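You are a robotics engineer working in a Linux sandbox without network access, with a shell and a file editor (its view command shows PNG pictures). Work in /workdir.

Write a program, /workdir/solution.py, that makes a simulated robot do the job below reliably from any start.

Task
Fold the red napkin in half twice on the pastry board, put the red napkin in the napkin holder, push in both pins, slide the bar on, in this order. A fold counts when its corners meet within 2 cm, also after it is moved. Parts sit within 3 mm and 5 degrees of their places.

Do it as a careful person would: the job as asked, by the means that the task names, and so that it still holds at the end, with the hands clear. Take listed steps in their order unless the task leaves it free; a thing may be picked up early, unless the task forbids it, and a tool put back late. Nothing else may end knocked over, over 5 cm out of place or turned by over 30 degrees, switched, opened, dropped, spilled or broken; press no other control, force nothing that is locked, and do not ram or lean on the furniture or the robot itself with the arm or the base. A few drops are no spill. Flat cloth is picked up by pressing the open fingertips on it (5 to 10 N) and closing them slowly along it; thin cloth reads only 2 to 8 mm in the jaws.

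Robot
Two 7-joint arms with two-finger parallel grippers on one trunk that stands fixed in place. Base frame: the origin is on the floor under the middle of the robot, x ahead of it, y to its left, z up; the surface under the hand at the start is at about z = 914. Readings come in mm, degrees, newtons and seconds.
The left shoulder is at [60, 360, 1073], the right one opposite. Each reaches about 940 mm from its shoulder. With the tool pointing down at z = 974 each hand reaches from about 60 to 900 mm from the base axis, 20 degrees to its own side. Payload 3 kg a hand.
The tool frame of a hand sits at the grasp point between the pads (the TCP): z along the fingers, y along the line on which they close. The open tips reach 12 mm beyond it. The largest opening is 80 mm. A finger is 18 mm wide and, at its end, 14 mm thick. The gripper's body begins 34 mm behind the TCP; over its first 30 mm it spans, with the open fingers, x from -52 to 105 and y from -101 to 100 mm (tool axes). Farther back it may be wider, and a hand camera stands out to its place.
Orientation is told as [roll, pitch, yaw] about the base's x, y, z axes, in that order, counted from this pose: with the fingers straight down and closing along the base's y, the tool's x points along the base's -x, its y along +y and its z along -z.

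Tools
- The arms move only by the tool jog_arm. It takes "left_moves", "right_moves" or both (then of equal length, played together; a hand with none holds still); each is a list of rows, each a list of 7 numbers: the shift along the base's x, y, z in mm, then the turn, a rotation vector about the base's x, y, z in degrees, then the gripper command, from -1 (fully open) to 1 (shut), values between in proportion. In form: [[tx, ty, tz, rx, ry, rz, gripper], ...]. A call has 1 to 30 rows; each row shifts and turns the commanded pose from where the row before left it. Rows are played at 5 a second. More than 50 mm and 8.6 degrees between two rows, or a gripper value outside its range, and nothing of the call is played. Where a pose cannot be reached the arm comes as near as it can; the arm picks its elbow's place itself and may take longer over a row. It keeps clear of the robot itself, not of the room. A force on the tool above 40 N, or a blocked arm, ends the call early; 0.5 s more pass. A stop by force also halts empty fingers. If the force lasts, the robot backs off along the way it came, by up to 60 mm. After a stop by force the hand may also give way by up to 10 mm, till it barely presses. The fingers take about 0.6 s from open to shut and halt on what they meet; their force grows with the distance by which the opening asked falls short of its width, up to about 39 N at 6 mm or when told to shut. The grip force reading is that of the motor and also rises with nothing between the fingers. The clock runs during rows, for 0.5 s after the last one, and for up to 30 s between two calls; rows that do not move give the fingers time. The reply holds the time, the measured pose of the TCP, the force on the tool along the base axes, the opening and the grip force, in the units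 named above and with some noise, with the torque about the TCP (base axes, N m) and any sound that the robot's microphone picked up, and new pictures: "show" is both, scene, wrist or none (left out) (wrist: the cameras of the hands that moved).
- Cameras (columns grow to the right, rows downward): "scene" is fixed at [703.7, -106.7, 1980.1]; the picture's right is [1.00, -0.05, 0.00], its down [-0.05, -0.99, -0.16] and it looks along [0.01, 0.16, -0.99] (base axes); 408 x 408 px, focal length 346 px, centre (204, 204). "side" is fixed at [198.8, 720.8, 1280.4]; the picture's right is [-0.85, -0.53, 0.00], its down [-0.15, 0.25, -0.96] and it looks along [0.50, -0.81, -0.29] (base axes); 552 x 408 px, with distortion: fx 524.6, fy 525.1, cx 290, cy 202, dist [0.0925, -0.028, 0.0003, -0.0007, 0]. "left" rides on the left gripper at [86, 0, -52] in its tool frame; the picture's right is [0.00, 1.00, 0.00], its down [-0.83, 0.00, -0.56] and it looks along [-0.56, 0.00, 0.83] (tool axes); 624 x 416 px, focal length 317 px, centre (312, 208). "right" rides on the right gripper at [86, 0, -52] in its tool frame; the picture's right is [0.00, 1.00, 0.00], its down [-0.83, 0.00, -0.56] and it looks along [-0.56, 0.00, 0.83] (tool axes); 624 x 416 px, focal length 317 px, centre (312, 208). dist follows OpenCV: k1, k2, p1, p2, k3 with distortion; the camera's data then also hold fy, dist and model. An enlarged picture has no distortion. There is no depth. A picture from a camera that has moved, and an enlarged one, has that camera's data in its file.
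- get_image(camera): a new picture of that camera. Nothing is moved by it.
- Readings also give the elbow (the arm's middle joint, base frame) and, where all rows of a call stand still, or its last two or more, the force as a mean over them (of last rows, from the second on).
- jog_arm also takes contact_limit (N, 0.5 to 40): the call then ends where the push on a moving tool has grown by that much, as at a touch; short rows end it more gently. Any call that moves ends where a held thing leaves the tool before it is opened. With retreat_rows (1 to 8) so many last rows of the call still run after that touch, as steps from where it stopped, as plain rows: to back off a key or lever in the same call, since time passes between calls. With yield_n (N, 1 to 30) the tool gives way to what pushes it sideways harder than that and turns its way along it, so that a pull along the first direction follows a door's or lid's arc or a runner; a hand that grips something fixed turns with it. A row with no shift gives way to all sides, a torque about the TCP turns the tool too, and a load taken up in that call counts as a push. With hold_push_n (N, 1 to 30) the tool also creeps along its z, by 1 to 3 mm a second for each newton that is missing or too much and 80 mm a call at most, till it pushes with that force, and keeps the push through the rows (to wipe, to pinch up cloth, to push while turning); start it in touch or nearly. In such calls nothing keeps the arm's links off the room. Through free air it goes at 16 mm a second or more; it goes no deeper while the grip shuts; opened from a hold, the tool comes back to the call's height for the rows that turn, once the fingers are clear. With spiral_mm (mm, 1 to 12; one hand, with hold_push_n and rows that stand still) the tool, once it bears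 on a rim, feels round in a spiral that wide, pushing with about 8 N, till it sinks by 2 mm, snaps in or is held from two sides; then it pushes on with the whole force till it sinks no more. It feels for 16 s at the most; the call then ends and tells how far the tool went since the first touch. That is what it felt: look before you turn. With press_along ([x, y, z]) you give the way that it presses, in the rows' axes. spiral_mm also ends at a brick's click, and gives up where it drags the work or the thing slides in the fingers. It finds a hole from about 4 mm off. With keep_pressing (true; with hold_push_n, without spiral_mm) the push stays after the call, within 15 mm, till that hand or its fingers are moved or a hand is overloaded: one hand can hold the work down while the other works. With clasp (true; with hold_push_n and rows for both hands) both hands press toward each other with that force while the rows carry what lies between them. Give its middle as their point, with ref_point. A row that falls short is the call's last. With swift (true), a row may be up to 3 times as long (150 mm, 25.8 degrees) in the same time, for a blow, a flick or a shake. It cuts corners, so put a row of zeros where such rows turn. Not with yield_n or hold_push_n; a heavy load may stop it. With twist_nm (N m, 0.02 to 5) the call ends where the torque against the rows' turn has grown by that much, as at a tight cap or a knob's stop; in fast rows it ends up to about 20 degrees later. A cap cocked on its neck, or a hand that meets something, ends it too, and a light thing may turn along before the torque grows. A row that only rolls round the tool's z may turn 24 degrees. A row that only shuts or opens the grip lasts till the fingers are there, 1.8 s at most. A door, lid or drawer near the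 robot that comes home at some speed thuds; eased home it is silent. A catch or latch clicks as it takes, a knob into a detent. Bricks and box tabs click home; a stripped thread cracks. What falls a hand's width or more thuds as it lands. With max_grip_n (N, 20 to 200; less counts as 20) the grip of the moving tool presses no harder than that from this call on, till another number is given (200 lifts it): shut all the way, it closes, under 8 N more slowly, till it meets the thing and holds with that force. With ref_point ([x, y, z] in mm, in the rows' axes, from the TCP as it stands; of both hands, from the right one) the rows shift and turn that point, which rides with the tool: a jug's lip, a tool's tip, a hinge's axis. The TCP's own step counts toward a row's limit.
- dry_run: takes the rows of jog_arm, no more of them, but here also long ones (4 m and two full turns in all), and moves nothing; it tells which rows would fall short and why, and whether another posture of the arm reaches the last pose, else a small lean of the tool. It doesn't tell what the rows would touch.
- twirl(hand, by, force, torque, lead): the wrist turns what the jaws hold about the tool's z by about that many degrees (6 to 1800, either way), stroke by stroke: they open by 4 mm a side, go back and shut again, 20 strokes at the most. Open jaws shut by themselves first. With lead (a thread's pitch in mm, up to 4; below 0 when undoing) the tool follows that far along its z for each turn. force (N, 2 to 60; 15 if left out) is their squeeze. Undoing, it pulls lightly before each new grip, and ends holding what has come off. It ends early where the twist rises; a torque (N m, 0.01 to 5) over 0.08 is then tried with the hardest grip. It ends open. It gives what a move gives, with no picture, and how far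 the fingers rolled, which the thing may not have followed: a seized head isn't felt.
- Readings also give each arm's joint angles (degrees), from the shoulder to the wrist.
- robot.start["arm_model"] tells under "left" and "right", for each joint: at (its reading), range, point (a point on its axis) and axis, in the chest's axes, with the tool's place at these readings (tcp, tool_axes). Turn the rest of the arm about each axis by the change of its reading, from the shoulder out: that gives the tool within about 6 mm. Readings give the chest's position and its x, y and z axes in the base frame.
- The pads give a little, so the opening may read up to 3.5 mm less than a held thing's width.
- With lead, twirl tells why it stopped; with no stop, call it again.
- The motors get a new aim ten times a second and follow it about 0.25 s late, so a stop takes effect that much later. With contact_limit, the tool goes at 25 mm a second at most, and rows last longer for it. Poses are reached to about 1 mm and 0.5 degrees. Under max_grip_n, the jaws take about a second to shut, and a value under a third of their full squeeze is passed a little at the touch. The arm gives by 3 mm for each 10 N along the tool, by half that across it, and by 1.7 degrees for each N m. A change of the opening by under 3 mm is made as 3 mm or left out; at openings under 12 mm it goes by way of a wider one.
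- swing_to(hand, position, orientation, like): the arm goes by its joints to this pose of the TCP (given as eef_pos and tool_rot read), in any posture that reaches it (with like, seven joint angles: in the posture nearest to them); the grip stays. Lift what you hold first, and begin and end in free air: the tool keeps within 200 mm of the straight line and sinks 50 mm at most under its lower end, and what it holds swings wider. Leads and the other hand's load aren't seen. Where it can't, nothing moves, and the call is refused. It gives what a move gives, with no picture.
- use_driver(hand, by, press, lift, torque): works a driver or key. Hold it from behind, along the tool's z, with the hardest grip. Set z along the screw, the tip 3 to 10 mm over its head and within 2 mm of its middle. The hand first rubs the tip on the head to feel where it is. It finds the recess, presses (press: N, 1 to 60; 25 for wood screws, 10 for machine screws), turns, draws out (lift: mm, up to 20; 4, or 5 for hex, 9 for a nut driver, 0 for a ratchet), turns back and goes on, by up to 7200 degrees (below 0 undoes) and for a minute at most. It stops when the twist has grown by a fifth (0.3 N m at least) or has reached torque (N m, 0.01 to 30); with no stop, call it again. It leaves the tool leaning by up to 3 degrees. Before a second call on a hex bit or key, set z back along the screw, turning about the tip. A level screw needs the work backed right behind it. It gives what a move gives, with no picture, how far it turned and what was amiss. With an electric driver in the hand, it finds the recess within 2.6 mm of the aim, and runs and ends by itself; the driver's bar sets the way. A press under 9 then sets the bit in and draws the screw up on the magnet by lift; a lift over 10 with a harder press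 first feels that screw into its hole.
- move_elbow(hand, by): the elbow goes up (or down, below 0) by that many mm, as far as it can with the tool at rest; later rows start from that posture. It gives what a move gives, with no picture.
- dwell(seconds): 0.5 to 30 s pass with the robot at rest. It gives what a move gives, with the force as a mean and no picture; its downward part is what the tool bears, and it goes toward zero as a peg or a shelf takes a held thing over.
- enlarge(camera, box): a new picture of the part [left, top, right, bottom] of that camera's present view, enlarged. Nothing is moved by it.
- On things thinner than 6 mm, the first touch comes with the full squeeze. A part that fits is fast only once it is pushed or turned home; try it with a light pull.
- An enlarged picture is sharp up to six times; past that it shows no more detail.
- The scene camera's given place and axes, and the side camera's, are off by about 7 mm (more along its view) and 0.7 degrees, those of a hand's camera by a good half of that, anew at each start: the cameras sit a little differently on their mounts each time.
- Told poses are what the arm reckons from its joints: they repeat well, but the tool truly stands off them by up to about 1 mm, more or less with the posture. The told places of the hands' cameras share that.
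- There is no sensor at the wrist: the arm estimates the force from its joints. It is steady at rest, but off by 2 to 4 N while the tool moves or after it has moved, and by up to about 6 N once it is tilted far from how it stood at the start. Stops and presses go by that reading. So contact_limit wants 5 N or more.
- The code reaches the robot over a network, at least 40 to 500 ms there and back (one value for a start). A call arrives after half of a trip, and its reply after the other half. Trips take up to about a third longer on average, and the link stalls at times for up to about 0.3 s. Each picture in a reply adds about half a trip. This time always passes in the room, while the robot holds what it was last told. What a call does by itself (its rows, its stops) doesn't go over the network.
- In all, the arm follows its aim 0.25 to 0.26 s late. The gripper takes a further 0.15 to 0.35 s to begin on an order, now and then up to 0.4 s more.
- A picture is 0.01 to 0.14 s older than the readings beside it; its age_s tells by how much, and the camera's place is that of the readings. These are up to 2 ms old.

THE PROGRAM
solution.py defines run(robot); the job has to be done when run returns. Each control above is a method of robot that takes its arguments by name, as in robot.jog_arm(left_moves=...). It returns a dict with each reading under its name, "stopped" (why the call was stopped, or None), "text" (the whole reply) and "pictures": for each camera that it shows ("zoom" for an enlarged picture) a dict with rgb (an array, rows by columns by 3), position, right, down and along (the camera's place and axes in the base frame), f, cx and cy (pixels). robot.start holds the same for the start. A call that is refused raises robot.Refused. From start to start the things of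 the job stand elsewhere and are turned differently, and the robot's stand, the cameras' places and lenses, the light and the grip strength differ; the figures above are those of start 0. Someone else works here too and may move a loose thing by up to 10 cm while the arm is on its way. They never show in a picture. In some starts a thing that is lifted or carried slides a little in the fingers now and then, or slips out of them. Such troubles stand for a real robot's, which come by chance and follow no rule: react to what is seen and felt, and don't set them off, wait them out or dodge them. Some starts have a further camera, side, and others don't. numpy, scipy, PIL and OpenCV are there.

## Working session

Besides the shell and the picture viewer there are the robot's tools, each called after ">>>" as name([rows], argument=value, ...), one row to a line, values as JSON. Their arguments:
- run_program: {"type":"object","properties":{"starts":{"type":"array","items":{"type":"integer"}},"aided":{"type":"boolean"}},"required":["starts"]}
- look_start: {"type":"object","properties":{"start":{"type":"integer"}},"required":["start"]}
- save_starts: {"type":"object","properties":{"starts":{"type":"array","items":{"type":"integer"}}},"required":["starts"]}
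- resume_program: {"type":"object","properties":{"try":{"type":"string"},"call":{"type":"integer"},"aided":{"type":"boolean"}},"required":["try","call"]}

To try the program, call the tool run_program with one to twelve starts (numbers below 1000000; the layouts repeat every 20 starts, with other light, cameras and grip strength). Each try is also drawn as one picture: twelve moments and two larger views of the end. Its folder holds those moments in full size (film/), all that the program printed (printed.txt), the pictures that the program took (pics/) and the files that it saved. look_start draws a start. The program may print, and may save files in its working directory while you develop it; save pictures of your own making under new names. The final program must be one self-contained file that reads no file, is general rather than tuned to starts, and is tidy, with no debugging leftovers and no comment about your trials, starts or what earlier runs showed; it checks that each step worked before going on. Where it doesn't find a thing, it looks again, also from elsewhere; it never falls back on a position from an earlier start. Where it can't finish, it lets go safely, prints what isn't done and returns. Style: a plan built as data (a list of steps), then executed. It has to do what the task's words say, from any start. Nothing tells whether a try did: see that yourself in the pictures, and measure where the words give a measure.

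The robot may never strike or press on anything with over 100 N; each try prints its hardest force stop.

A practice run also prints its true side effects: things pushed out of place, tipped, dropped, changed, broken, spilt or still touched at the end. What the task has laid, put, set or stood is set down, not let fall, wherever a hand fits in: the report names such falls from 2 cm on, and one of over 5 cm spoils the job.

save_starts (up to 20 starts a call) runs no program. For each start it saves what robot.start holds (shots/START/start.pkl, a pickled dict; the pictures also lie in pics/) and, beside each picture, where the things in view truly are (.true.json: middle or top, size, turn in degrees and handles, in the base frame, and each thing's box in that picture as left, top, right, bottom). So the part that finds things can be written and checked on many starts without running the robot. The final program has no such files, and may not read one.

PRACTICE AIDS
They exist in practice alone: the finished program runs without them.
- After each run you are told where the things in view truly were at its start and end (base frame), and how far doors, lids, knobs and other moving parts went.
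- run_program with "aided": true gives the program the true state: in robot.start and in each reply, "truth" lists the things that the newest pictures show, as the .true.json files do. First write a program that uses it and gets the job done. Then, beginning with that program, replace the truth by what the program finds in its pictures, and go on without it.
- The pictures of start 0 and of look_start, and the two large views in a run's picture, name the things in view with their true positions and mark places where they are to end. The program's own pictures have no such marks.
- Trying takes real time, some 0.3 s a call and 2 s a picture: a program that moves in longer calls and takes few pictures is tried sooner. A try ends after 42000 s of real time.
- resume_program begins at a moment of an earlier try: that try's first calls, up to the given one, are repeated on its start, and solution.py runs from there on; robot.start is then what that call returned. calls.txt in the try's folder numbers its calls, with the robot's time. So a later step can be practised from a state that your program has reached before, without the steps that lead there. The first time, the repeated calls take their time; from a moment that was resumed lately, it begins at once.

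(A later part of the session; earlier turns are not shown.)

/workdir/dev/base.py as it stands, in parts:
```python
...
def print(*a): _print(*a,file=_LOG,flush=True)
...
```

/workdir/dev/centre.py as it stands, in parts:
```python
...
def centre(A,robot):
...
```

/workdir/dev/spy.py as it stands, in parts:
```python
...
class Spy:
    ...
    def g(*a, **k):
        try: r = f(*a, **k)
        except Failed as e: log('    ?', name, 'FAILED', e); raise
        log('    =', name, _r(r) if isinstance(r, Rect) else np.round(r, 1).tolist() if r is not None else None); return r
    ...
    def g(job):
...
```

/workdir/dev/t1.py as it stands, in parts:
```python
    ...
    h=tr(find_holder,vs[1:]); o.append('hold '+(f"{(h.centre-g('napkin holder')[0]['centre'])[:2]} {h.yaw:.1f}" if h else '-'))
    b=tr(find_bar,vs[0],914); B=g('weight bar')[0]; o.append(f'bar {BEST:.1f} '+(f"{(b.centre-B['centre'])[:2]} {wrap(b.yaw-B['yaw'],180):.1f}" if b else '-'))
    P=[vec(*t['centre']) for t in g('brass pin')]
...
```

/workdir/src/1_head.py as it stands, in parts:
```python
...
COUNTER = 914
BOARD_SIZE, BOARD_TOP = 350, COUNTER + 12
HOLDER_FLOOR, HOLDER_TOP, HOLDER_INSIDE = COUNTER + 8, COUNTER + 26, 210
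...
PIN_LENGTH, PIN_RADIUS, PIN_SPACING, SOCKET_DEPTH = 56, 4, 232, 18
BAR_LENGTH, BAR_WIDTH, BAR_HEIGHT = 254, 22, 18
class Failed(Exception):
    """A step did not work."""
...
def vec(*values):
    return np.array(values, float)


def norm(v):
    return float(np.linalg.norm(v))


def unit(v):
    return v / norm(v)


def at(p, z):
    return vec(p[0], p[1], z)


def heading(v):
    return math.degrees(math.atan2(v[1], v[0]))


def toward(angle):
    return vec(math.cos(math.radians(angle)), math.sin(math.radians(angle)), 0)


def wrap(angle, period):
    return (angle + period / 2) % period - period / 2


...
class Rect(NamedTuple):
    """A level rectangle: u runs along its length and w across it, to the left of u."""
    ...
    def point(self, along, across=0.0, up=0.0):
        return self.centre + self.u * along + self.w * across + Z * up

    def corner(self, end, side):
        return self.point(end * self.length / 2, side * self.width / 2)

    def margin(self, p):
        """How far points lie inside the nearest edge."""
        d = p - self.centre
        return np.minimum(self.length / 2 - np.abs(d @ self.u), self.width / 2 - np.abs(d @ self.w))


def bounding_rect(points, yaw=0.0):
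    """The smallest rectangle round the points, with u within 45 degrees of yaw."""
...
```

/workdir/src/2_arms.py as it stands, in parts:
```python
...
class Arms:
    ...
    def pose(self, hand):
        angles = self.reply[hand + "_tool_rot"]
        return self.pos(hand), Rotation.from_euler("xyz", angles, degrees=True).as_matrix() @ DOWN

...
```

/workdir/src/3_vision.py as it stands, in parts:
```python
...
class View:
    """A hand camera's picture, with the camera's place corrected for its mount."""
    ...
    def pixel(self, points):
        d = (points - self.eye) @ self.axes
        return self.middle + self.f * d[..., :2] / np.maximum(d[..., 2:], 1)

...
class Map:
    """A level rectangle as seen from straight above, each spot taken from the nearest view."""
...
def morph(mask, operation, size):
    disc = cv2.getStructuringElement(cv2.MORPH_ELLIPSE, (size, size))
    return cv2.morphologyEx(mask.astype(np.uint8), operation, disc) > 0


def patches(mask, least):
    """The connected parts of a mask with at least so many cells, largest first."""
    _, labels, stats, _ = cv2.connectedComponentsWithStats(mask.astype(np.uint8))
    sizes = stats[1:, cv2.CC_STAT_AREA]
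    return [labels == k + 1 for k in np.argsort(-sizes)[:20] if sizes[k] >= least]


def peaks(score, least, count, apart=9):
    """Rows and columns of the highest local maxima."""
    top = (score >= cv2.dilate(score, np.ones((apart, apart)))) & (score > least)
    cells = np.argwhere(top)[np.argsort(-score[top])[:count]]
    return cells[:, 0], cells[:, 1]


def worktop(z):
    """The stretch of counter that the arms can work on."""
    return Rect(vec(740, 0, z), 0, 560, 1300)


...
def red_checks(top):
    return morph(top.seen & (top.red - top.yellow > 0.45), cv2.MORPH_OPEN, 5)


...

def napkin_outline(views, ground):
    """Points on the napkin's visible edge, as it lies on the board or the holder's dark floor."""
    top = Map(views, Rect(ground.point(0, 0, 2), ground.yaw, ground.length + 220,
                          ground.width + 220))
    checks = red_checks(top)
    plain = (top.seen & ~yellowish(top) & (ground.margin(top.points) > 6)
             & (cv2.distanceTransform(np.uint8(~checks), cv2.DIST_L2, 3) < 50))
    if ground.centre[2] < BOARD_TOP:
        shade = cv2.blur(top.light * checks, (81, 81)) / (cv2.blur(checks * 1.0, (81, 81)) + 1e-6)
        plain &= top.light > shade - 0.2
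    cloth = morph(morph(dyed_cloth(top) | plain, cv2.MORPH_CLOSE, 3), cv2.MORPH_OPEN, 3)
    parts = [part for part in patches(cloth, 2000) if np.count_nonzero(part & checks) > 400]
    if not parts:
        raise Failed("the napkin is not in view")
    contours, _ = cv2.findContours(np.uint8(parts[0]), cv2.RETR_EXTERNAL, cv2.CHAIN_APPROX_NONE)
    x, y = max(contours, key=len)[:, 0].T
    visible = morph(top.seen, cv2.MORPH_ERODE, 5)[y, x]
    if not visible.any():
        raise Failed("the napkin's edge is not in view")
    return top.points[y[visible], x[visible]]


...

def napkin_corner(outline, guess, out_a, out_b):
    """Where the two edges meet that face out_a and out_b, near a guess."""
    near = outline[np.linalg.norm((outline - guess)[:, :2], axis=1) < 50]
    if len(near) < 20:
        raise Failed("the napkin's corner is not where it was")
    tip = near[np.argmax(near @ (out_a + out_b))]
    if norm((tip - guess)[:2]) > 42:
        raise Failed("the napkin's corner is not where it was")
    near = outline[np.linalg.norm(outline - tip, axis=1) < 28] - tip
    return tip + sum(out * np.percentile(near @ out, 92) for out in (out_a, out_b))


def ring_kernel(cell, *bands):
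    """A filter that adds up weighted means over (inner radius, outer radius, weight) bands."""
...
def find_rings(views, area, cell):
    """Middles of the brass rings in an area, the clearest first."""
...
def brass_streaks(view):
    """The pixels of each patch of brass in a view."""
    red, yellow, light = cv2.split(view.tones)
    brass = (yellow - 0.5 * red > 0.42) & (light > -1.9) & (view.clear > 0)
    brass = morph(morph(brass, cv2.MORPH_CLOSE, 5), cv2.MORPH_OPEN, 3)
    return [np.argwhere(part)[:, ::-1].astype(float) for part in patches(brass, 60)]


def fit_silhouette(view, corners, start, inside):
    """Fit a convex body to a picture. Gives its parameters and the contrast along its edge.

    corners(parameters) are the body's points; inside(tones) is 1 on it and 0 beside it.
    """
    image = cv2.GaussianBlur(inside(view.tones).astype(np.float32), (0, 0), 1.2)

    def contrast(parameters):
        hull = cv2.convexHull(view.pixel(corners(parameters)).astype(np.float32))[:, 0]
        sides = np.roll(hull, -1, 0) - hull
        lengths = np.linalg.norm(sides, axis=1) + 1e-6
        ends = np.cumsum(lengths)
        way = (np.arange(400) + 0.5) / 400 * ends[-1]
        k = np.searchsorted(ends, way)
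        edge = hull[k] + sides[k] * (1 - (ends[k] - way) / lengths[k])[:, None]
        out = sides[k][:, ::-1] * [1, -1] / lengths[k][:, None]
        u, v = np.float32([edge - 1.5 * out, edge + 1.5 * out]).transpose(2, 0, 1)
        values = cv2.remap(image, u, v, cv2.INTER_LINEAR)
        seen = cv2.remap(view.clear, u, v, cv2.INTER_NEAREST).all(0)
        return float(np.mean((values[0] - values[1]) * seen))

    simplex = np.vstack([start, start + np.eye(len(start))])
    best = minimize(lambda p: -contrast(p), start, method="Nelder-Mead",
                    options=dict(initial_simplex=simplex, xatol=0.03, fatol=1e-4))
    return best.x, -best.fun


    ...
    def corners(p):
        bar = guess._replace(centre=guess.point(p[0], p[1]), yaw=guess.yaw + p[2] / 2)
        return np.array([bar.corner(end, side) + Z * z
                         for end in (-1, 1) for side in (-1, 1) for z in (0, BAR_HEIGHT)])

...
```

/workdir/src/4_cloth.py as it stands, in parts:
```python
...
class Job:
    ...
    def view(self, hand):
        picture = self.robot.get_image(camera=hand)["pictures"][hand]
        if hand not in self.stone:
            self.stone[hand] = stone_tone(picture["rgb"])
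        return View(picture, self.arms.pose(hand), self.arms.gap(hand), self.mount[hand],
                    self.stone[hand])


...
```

View /workdir/v/g.png

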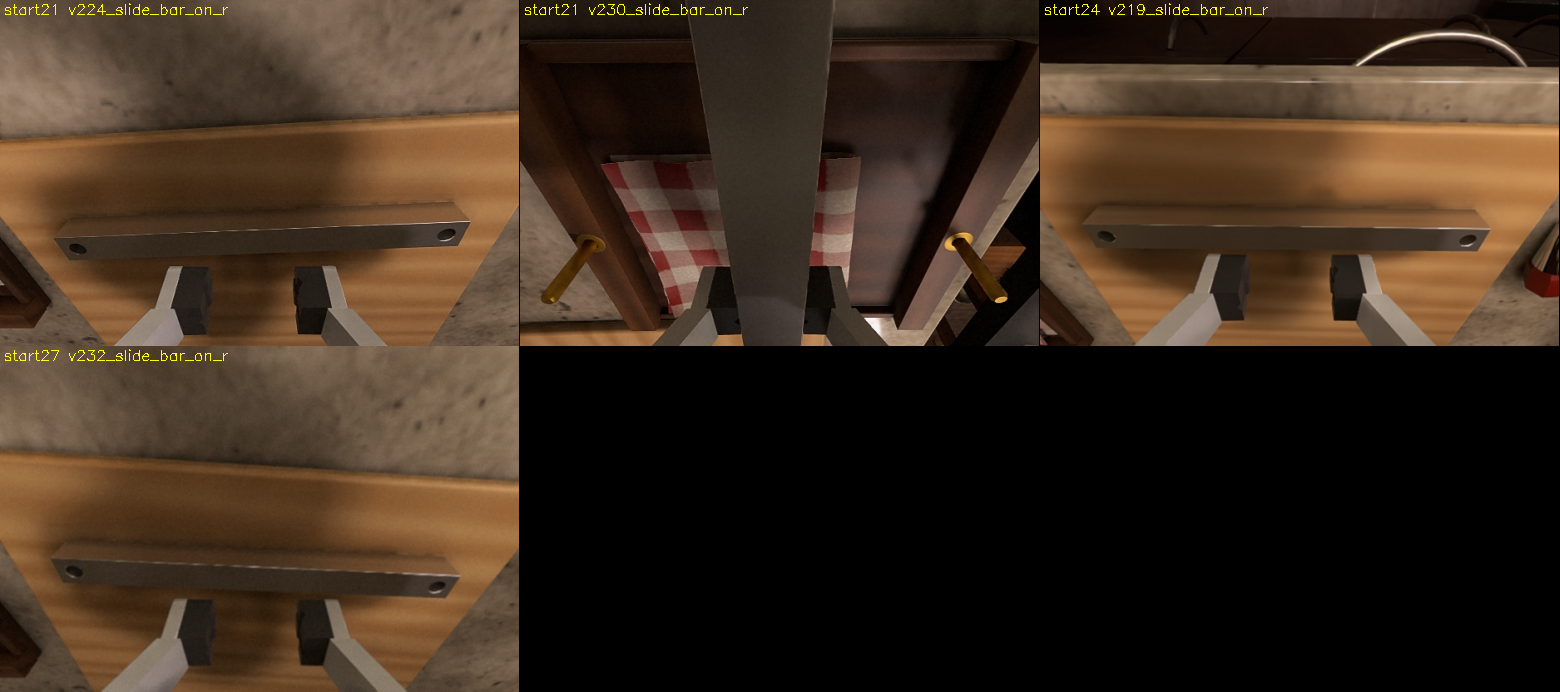

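```bash
cd /workdir && cat > dev/lib.py <<'E'
import sys,pickle,glob,time
exec(''.join(open(f).read() for f in sorted(glob.glob('/workdir/src/[0-9]_*.py'))))
np.set_printoptions(precision=1,suppress=True,linewidth=200)
def load(f):
    d=pickle.load(open(f,'rb')); v=View(*d['args']); v.truth=d['truth'] or []; v.board=d['board'] and Rect(*d['board']); v.holder=d['holder'] and Rect(*d['holder']); v.pose=d['args'][1]; v.name=f.split('start')[1][:-4]; return v
def true(v,n,k='centre'): return [t for t in v.truth if t['name']==n and k in t]
def tr(f,*a,**k):
    try: return f(*a,**k)
    except Failed as e: return None
E
cat > dev/t4.py <<'E'
exec(open('dev/lib.py').read())
rows=[]
for f in sorted(glob.glob('runs/014*/v*_fetch_bar*.pkl')+glob.glob('runs/014*/v*_slide_bar*.pkl')):
    v=load(f); B=true(v,'weight bar')
    if not B or B[0]['centre'][2]>960: continue
    c=vec(*B[0]['centre'])+9*Z; m=Map([v],Rect(c,B[0]['yaw'],300,70),.5)
    u,w=v.pixel(m.points).astype(np.float32).transpose(2,0,1); im=cv2.remap(v.rgb[:,:,::-1],u,w,cv2.INTER_LINEAR)
    cv2.putText(im,v.name+(' ok' if tr(find_bar,v,c[2]-18) else ' NO'),(3,12),0,.45,(0,255,255),1); rows.append(im)
if len(rows)%2: rows.append(rows[0]*0)
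cv2.imwrite('v/g.png',np.vstack([np.hstack(rows[i:i+2]) for i in range(0,len(rows),2)]))
E
python3 dev/t4.py
```

```text
(no output)
```

View /workdir/v/g.png

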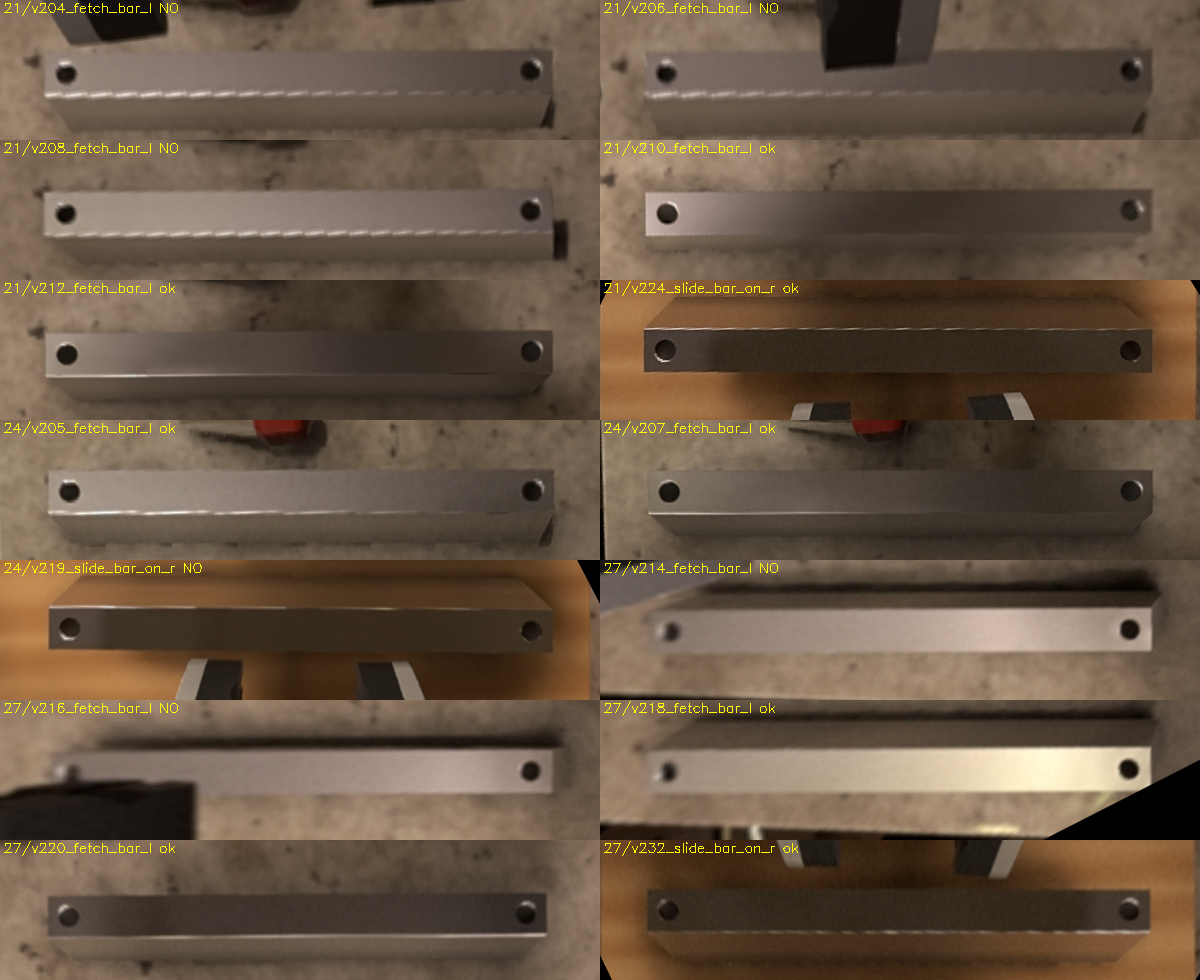

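```bash
cd /workdir && python3 - <<'E'
s=open('src/3_vision.py').read()
a=s.index('def fit_silhouette')
s=s[:a]+'''def fit_silhouette(view, corners, count, contrast):
    """Fit a convex body to a picture. Gives its parameters and the mean contrast along its edge.

    corners(parameters) are the body's points; contrast compares the tones inside and outside.
    """
    image = cv2.GaussianBlur(view.tones, (0, 0), 0.8)

    def misfit(parameters):
        hull = cv2.convexHull(view.pixel(corners(parameters)).astype(np.float32))[:, 0]
        sides = np.roll(hull, -1, 0) - hull
        lengths = np.linalg.norm(sides, axis=1) + 1e-6
        ends = np.cumsum(lengths)
        way = (np.arange(400) + 0.5) / 400 * ends[-1]
        k = np.searchsorted(ends, way)
        edge = hull[k] + sides[k] * (1 - (ends[k] - way) / lengths[k])[:, None]
        out = sides[k][:, ::-1] * [1, -1] / lengths[k][:, None]
        u, v = np.float32([edge - 2 * out, edge + 2 * out]).transpose(2, 0, 1)
        seen = cv2.remap(view.clear, u, v, cv2.INTER_NEAREST).all(0)
        return -float(np.mean(contrast(*cv2.remap(image, u, v, cv2.INTER_LINEAR)) * seen))

    simplex = np.vstack([np.zeros(count), np.eye(count)])
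    best = minimize(misfit, simplex[0], method="Nelder-Mead",
                    options=dict(initial_simplex=simplex, xatol=0.03, fatol=1e-4))
    return best.x, -best.fun


def brass_contrast(inside, outside):
    return np.tanh((inside - outside) @ vec(-0.5, 1, 0) / 0.4)


def any_contrast(inside, outside):
    return np.tanh(np.linalg.norm((inside - outside) * vec(1.5, 1.5, 1), axis=-1) / 0.4)


def upright_pins(view, ground, height):
    """Feet of the pins that stand so high above a level."""
    rim = np.array([toward(a) for a in range(0, 360, 20)])
    body = np.vstack([rim * PIN_RADIUS, rim * PIN_RADIUS + Z * (height - 1),
                      rim * (PIN_RADIUS - 1) + Z * height])
    feet = []
    for pixels in brass_streaks(view):
        low, high = view.point(pixels, ground), view.point(pixels, ground + height)
        away = unit(at(low.mean(0) - view.eye, 0))
        by_foot = ((low - view.eye) @ away).min() + PIN_RADIUS
        by_head = ((high - view.eye) @ away).max() - PIN_RADIUS
        guess = at(view.eye + away * by_head, ground)
        if abs(by_foot - by_head) < 10 and worktop(ground).margin(guess) > 0:
            p, contrast = fit_silhouette(view, lambda p: guess + at(p, 0) + body, 2, brass_contrast)
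            if contrast > 0.3:
                feet.append(guess + at(p, 0))
    return feet


def bar_likeness(view, face):
    """How well a level rectangle passes for the bar's top: grey, smooth and sharply edged."""
    top = Map([view], face._replace(length=face.length + 15, width=face.width + 13))
    body = np.s_[11:-10, 30:-30]
    if top.seen[body].mean() < 0.7 or np.median(top.yellow[body] + 0.1 * top.light[body]) > 0.17:
        return 0.0
    image = np.dstack([top.red, top.yellow, top.light])
    across = np.linalg.norm(cv2.blur(image[2:] - image[:-2], (21, 1)), axis=2)[:, 15:-15]
    along = np.linalg.norm(np.mean(image[9:-8, 2:] - image[9:-8, :-2], 0), axis=1)
    edges = [np.median(across[2:10], 1).max(), np.median(across[-10:-2], 1).max(),
             along[2:11].max(), along[-11:-2].max()]
    grain = np.linalg.norm(np.diff(cv2.blur(image, (3, 3))[body][:, ::4], 2, axis=1), axis=2)
    return float(np.prod(edges) ** 0.25 / (np.median(grain) + 0.01))


def find_bar(view, levels=(COUNTER, BOARD_TOP, HOLDER_TOP)):
    """The bar's underside. Pairs of dark spots are tried as its holes."""
    best, bar = 0.0, None
    for level in levels:
        top = Map([view], worktop(level + BAR_HEIGHT))
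        darkness = cv2.filter2D(top.light, -1, ring_kernel(1, (0, 4.5, -1), (6, 9, 1)))
        darkness *= morph(top.seen, cv2.MORPH_ERODE, 11) & (cv2.blur(top.red, (15, 15)) < 0.2)
        cells = peaks(darkness, 0.15, 100)
        holes = zip(top.points[cells], np.minimum(darkness[cells], 0.6) / 0.6)
        for (a, dark_a), (b, dark_b) in itertools.combinations(holes, 2):
            scale = norm(a - b) / PIN_SPACING
            if abs(scale - 1) < 0.04:
                face = Rect((a + b) / 2, wrap(heading(b - a), 180), BAR_LENGTH * scale, BAR_WIDTH)
                score = bar_likeness(view, face) * math.sqrt(dark_a * dark_b)
                if score > best:
                    middle = view.eye + (face.centre - view.eye) / scale
                    best, bar = score, Rect(middle - BAR_HEIGHT * Z, face.yaw, BAR_LENGTH, BAR_WIDTH)
    if best < 3.5:
        raise Failed("the bar is not in view")
    return bar


def bar_on_board(view):
    """The exact place of the bar, from the outline of its top against the wood."""
    rough = find_bar(view, [BOARD_TOP])
    middle = view.point(view.pixel(rough.centre + BAR_HEIGHT * Z), BOARD_TOP + BAR_HEIGHT)

    def face(p):
        return rough._replace(centre=middle + at(p, 0), yaw=rough.yaw + p[2] / 2)

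    p, _ = fit_silhouette(view, lambda p: face(p).corners(), 3, any_contrast)
    return face(p)._replace(centre=at(face(p).centre, BOARD_TOP))


'''
s=s.replace("    return Rect(vec(740, 0, z), 0, 560, 1300)","    return Rect(vec(765, 0, z), 0, 510, 1300)")
s=s.replace('''def napkin_outline(views, ground):
    """Points on the napkin's visible edge, as it lies on the board or the holder's dark floor."""
    top = Map(views, Rect(ground.point(0, 0, 2), ground.yaw, ground.length + 220,
                          ground.width + 220))''','''def napkin_outline(views, board):
    """Points on the napkin's visible edge, as it lies on the board."""
    top = Map(views, Rect(board.point(0, 0, 2), board.yaw, BOARD_SIZE + 220, BOARD_SIZE + 220))''').replace("(ground.margin(top.points) > 6)","(board.margin(top.points) > 6)")
a=s.index("    if ground.centre[2] < BOARD_TOP:"); b=s.index("    cloth = morph(morph(dyed_cloth")
s=s[:a]+s[b:]
s=s.replace('''def napkin_corner(''','''def find_checks(views, near, yaw):
    """The field of red checks on the folded napkin. Its centre is their centre of area."""
    top = Map(views, Rect(near, yaw, 440, 440))
    checks = morph(red_checks(top), cv2.MORPH_OPEN, 7)
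    fields = patches(morph(checks, cv2.MORPH_DILATE, 37), 10000)
    if not fields:
        raise Failed("the napkin is not in view")
    points = top.points[checks & fields[0]]
    return bounding_rect(points, yaw)._replace(centre=points.mean(0))


def napkin_corner(''')
open('src/3_vision.py','w').write(s)
s=open('src/1_head.py').read()
s=s.replace('''    def margin(self''','''    def corners(self):
        return np.array([self.corner(end, side) for end in (-1, 1) for side in (-1, 1)])

    def margin(self''')
open('src/1_head.py','w').write(s)
E
sed -i "s|^exec(''.join(open(f).read() for f in sorted(glob.glob('/workdir/src/\[0-9\]_\*.py'))))|exec(''.join(open(f).read() for f in sorted(glob.glob('/workdir/src/[0-9]_*.py'))).replace('    if best < 3','    global BEST; BEST=(best,bar)\\\\n    if best < 3'))|" dev/lib.py
cat > dev/t5.py <<'E'
exec(open('dev/lib.py').read())
good=[];bad=[]
for f in sorted(sum([glob.glob(f'runs/{sys.argv[1]}*/v*_{n}*.pkl') for n in('fetch_bar','slide_bar','calibrate','fetch_pin','look_for')],[])):
    v=load(f); B=true(v,'weight bar'); tr(find_bar,v); sc,b=BEST
    if b is None: bad.append((0,v.name)); continue
    e=b.centre+9*Z-B[0]['centre'] if B else vec(99,99,99)
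    if norm(e)<20:
        good.append(round(sc,1))
        if 'bar' in v.name: print(v.name,round(sc,1),e,round(wrap(b.yaw-B[0]['yaw'],180),1), (bar_on_board(v).centre+9*Z-B[0]['centre'],round(bar_on_board(v).yaw,2)) if 'slide' in v.name else '')
    else: bad.append((round(float(sc),1),v.name))
print(np.sort(good)); print(sorted(bad)[::-1][:10],len(bad))
for f in sorted(sum([glob.glob(f'runs/{sys.argv[1]}*/v*_{n}*.pkl') for n in('insert_pin','slide_bar','fetch_pin')],[])):
    v=load(f); o=[]
    for t in true(v,'brass pin'):
        c=vec(*t['centre']); g={946:934,954:926,950:940}.get(c[2])
        if g and norm(c-v.eye)<260: P=upright_pins(v,g,c[2]+28-g); o.append(f"{g} {min([(p-c)[:2] for p in P],key=norm,default=None)} n{len(P)}")
    if o: print(v.name[:2],v.name[8:],*o,end=' | ')
for f in sorted(sum([glob.glob(f'runs/{sys.argv[1]}*/v*_{n}*.pkl') for n in('centre',)],[])):
    v=load(f); r=find_checks([v],v.holder.point(0,0,8),0); print('\n',v.name,r.centre-true(v,'red napkin')[0]['centre'],np.array(r[1:]),end='')
E
python3 dev/t5.py 014
```

```text
21/v204_fetch_bar_l 7.6 [-2.5  2.5  0.4] -0.6 
21/v208_fetch_bar_l 12.1 [-1.3  2.   0.6] -0.3 
21/v210_fetch_bar_l 8.2 [-0.6  0.4 -1.5] -0.5 
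21/v212_fetch_bar_l 9.9 [-1.   1.3 -0.3] -0.3 
21/v224_slide_bar_on_r 9.6 [-1.2  1.   0.2] 0.5 (array([-0.4,  0.9,  0. ]), np.float64(-86.77))
24/v205_fetch_bar_l 7.4 [-0.1 -0.6 -1.7] -0.0 
24/v219_slide_bar_on_r 13.7 [-0.4 -0.  -1. ] 0.8 (array([ 0.2, -0.2,  0. ]), np.float64(89.3))
27/v218_fetch_bar_l 11.6 [-2.6 -2.7 -2.8] -0.5 
27/v220_fetch_bar_l 9.5 [-2.  -1.1 -2.5] -0.0 
27/v232_slide_bar_on_r 8.7 [-0.  -0.5 -1.4] 0.2 (array([ 0.7, -1. ,  0. ]), np.float64(87.0))
[ 2.8  3.8  4.8  5.7  6.7  7.4  7.5  7.6  7.8  8.2  8.7  9.5  9.5  9.5  9.6  9.9 11.6 12.1 13.7 17.4]
[(6.3, '24/v207_fetch_bar_l'), (3.9, '27/v163_fetch_pin_l'), (3.8, '37/v012_calibrate_r'), (3.6, '37/v006_calibrate_r'), (3.4, '27/v011_calibrate_l'), (3.4, '24/v119_look_for_holder_r'), (3.2, '27/v214_fetch_bar_l'), (3.2, '27/v008_calibrate_l'), (3.0, '27/v189_fetch_pin_l'), (2.9, '21/v153_fetch_pin_l')] 45
21 fetch_pin_l 934 [-1.1  1.7] n2 934 [-1.5  1.3] n2 | 21 fetch_pin_l 934 [-0.8  1.4] n2 934 [-1.4  1.1] n2 | 21 insert_pin_r 926 [-1.2  1.3] n1 | 21 fetch_pin_l 934 [-0.4  0.8] n1 | 21 fetch_pin_l 934 [-0.4  1. ] n1 | 21 insert_pin_r 926 [-0.9  1.5] n1 | 21 slide_bar_on_r 940 [ 1.4 -2.3] n2 940 [-0.   2.6] n2 | 24 fetch_pin_l 934 [0.6 0.4] n2 934 [-0.8  0.8] n2 | 24 fetch_pin_l 934 [0.2 0.6] n2 934 [-1.4  1.2] n2 | 24 insert_pin_r 926 [ 0.5 -1.1] n1 | 24 fetch_pin_l 934 [-0.3  0.1] n1 | 24 fetch_pin_l 934 [-1.   0.8] n1 | 24 insert_pin_r 926 [ 0.1 -0.9] n1 | 27 fetch_pin_l 934 [-1.1  1.5] n2 934 [-2.7  1.2] n2 | 27 insert_pin_r 926 [ 0.7 -2.1] n1 | 27 fetch_pin_l 934 [-1.8  0.9] n1 | 27 insert_pin_r 926 [-0.  -1.4] n1 | 37 fetch_pin_l 934 [0.8 2.5] n2 934 [-0.4  3. ] n2 | 37 fetch_pin_l 934 [-0.2  2.9] n2 934 [-2.   3.1] n2 | 37 insert_pin_r 926 [-0.1  1. ] n1 | 
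 21/v125_centre_napkin_r [ 2.2 -3.7  5. ] [  3.8 138.  145.8]
 21/v134_centre_napkin_r [ 2.  -5.4  5. ] [  0. 135. 152.]
 21/v142_centre_napkin_r [ 2.8 -5.7  5. ] [  0. 135. 154.]
 24/v131_centre_napkin_r [2.6 2.8 4. ] [  3.9 123.7 127.3]
 24/v140_centre_napkin_r [ 0.2 -0.1  4. ] [  2.8 124.6 130.4]
 24/v150_centre_napkin_r [ 2.8 -3.8  4. ] [  3.  127.8 131.4]
 27/v131_centre_napkin_r [5.4 5.3 3. ] [ 28.  152.  159.3]
 27/v140_centre_napkin_r [ 5.6 -1.8  3. ] [ -6.3 143.8 170.6]
 27/v150_centre_napkin_r [ 7.3 -1.4  3. ] [ -7.  147.7 169.6]
 37/v134_centre_napkin_r [2.  7.4 3. ] [  3.  125.2 122. ]
 37/v143_centre_napkin_r [2.3 2.2 3. ] [  0.5 142.1 123.2]
 37/v151_centre_napkin_r [2.2 2.  3. ] [  0.9 140.4 124.1]
```

```bash
cd /workdir && cat > dev/t6.py <<'E'
exec(open('dev/lib.py').read())
v=load('runs/014_start24/v207_fetch_bar_l.pkl'); tr(find_bar,v); print(BEST,true(v,'weight bar')); B=true(v,'weight bar')[0]
print(bar_likeness(v,Rect(vec(*B['centre'])+9*Z,B['yaw'],254,22))); tr(find_bar,v,[914]); print(BEST)
top = Map([v], worktop(932)); d = cv2.filter2D(top.light, -1, ring_kernel(1, (0, 4.5, -1), (6, 9, 1))); d*= morph(top.seen, cv2.MORPH_ERODE, 11); c=peaks(d,.15,8); print(np.c_[top.points[c],d[c]*100,cv2.blur(top.red,(15,15))[c]*100])
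v=load('runs/014_start21/v230_slide_bar_on_r.pkl'); print([t['centre'] for t in true(v,'brass pin')])
for x in(574,806): print(find_rings([v],Rect(vec(x,-350,940),0,36,36),.2))
for s in (21,24,27):
  for f in sorted(glob.glob(f'runs/014_start{s}/v*insert_pin*.pkl'))[1::2]:
    v=load(f); print(v.name,find_rings([v],Rect(at(v.pose[0],940),0,36,36),.2))
E
python3 dev/t6.py; grep -h -A3 "find_rings" runs/014_start2[47]/log.txt | grep '#' | cut -c1-100
```

```text
(6.270417213439941, Rect(centre=array([665.8, 329.7, 941.6]), yaw=0.24381035610407764, length=254, width=22)) [{'name': 'weight bar', 'centre': [689.0, 304.0, 923.0], 'size': [254.0, 22.0, 18.0], 'yaw': 2.0, 'tilt': 0, 'foot_top_z': [914.0, 932.0]}]
5.3207550048828125
(5.221238136291504, Rect(centre=array([688.5, 303.5, 912.2]), yaw=2.00078561666858, length=254, width=22))
[[613.  408.  932.  166.1  26.1]
 [653.  378.  932.  163.9  25.3]
 [510.  105.  932.  139.7   3.4]
 [574.  301.  932.  138.6  -2.8]
 [536.  212.  932.  138.    5.7]
 [535.  310.  932.  106.3   4. ]
 [520.  228.  932.  103.5   5.8]
 [536.  177.  932.   97.2  -0.9]]
[[574.0, -350.0, 950.0], [806.0, -350.0, 950.0]]
[[ 572.6 -348.8  940. ]
 [ 556.  -332.2  940. ]]
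[[ 804.8 -348.8  940. ]
 [ 815.8 -332.2  940. ]]
21/v168_insert_pin_r [[ 804.9 -348.4  940. ]]
21/v195_insert_pin_r [[ 573.1 -348.8  940. ]]
24/v170_insert_pin_r [[ 805.8 -301.6  940. ]]
24/v196_insert_pin_r [[ 573.8 -301.2  940. ]]
27/v178_insert_pin_r [[ 805.6 -351.7  940. ]]
27/v204_insert_pin_r [[ 573.6 -350.9  940. ]]
  #120 t=190.9/9 | r 677.1,-23.3,996.8 r2,-0,-2 F0.6,-0.6,-0.2 g47.6  
  #132 t=214.4/5 | l 601.1,330,1089.6 r0,0,-90 F-0.5,-0.3,0.8 g79.6 | r 678.4,-299.3,985.8 r-0,-0,90
  #141 t=226.4/5 | l 601,329.9,1089.6 r0,0,-90 F-1.2,-0.5,0.2 g79.6 | r 667.3,-293.6,985.6 r-0,-0,92
  #171 t=273.8/5 | r 805.8,-300.1,989.5 r0,-0,90 F0,1.3,-0.6 g7.8  
  #172 t=276.9/12 | r 806,-300.4,968.2 r0,-0,90 F-0.4,0.4,0.1 g7.8 {'contact_limit': 7} 
  #173 t=278.4/6 | r 806,-300.4,968.3 r0,-0,90 F-0.4,0.4,0.4 g31.6  
  #197 t=320.1/6 | r 573.9,-299.4,988.8 r0,-0,90 F-0.2,1.4,-0.3 g7.8  
  #198 t=323.2/11 | r 574,-300.2,968.4 r0,-0,90 F2,0.4,-0.1 g7.8 {'contact_limit': 7} 
  #199 t=324.7/4 | r 574,-300.2,968.6 r0,-0,90 F2,0.3,0 g32.0  
  #121 t=172.0/8 | r 693.2,-81.4,998.2 r3,0,-3 F0.4,-0.5,-0.9 g47.7  
  #132 t=191.5/5 | l 598.7,332.6,1089.2 r-0,0,-90 F-0.7,-0.4,-0.5 g80.0 | r 664.8,-322.7,986.3 r-0,-
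  #141 t=203.2/4 | l 598.5,332.7,1089.2 r-0,0,-90 F-1.6,0.1,1.1 g80.0 | r 691.9,-342.8,986.8 r0,0,89
  #151 t=214.7/4 | l 598.5,332.7,1089.2 r-0,0,-90 F-2.2,-0.8,1.1 g80.0 | r 691.9,-343.3,986.7 r0,0,9
  #179 t=253.2/6 | r 806.6,-349.9,991 r0,0,90 F-0.9,0.2,1.5 g7.7  
  #180 t=256.2/13 | r 806.6,-349.7,969.2 r0,0,90 F0,1.3,-1.3 g7.7 {'contact_limit': 7} 
  #181 t=257.6/4 | r 806.7,-349.7,969.4 r0,0,90 F-0.1,1.5,-0.9 g31.7  
  #205 t=295.1/5 | r 574.3,-349.3,990.2 r0,0,90 F-1,1.2,0.9 g7.7  
  #206 t=297.1/7 | r 574.9,-350,983.8 r0,0,90 F-1,2,1 g7.7 {'contact_limit': 7} stopped in row 6 (ri
```

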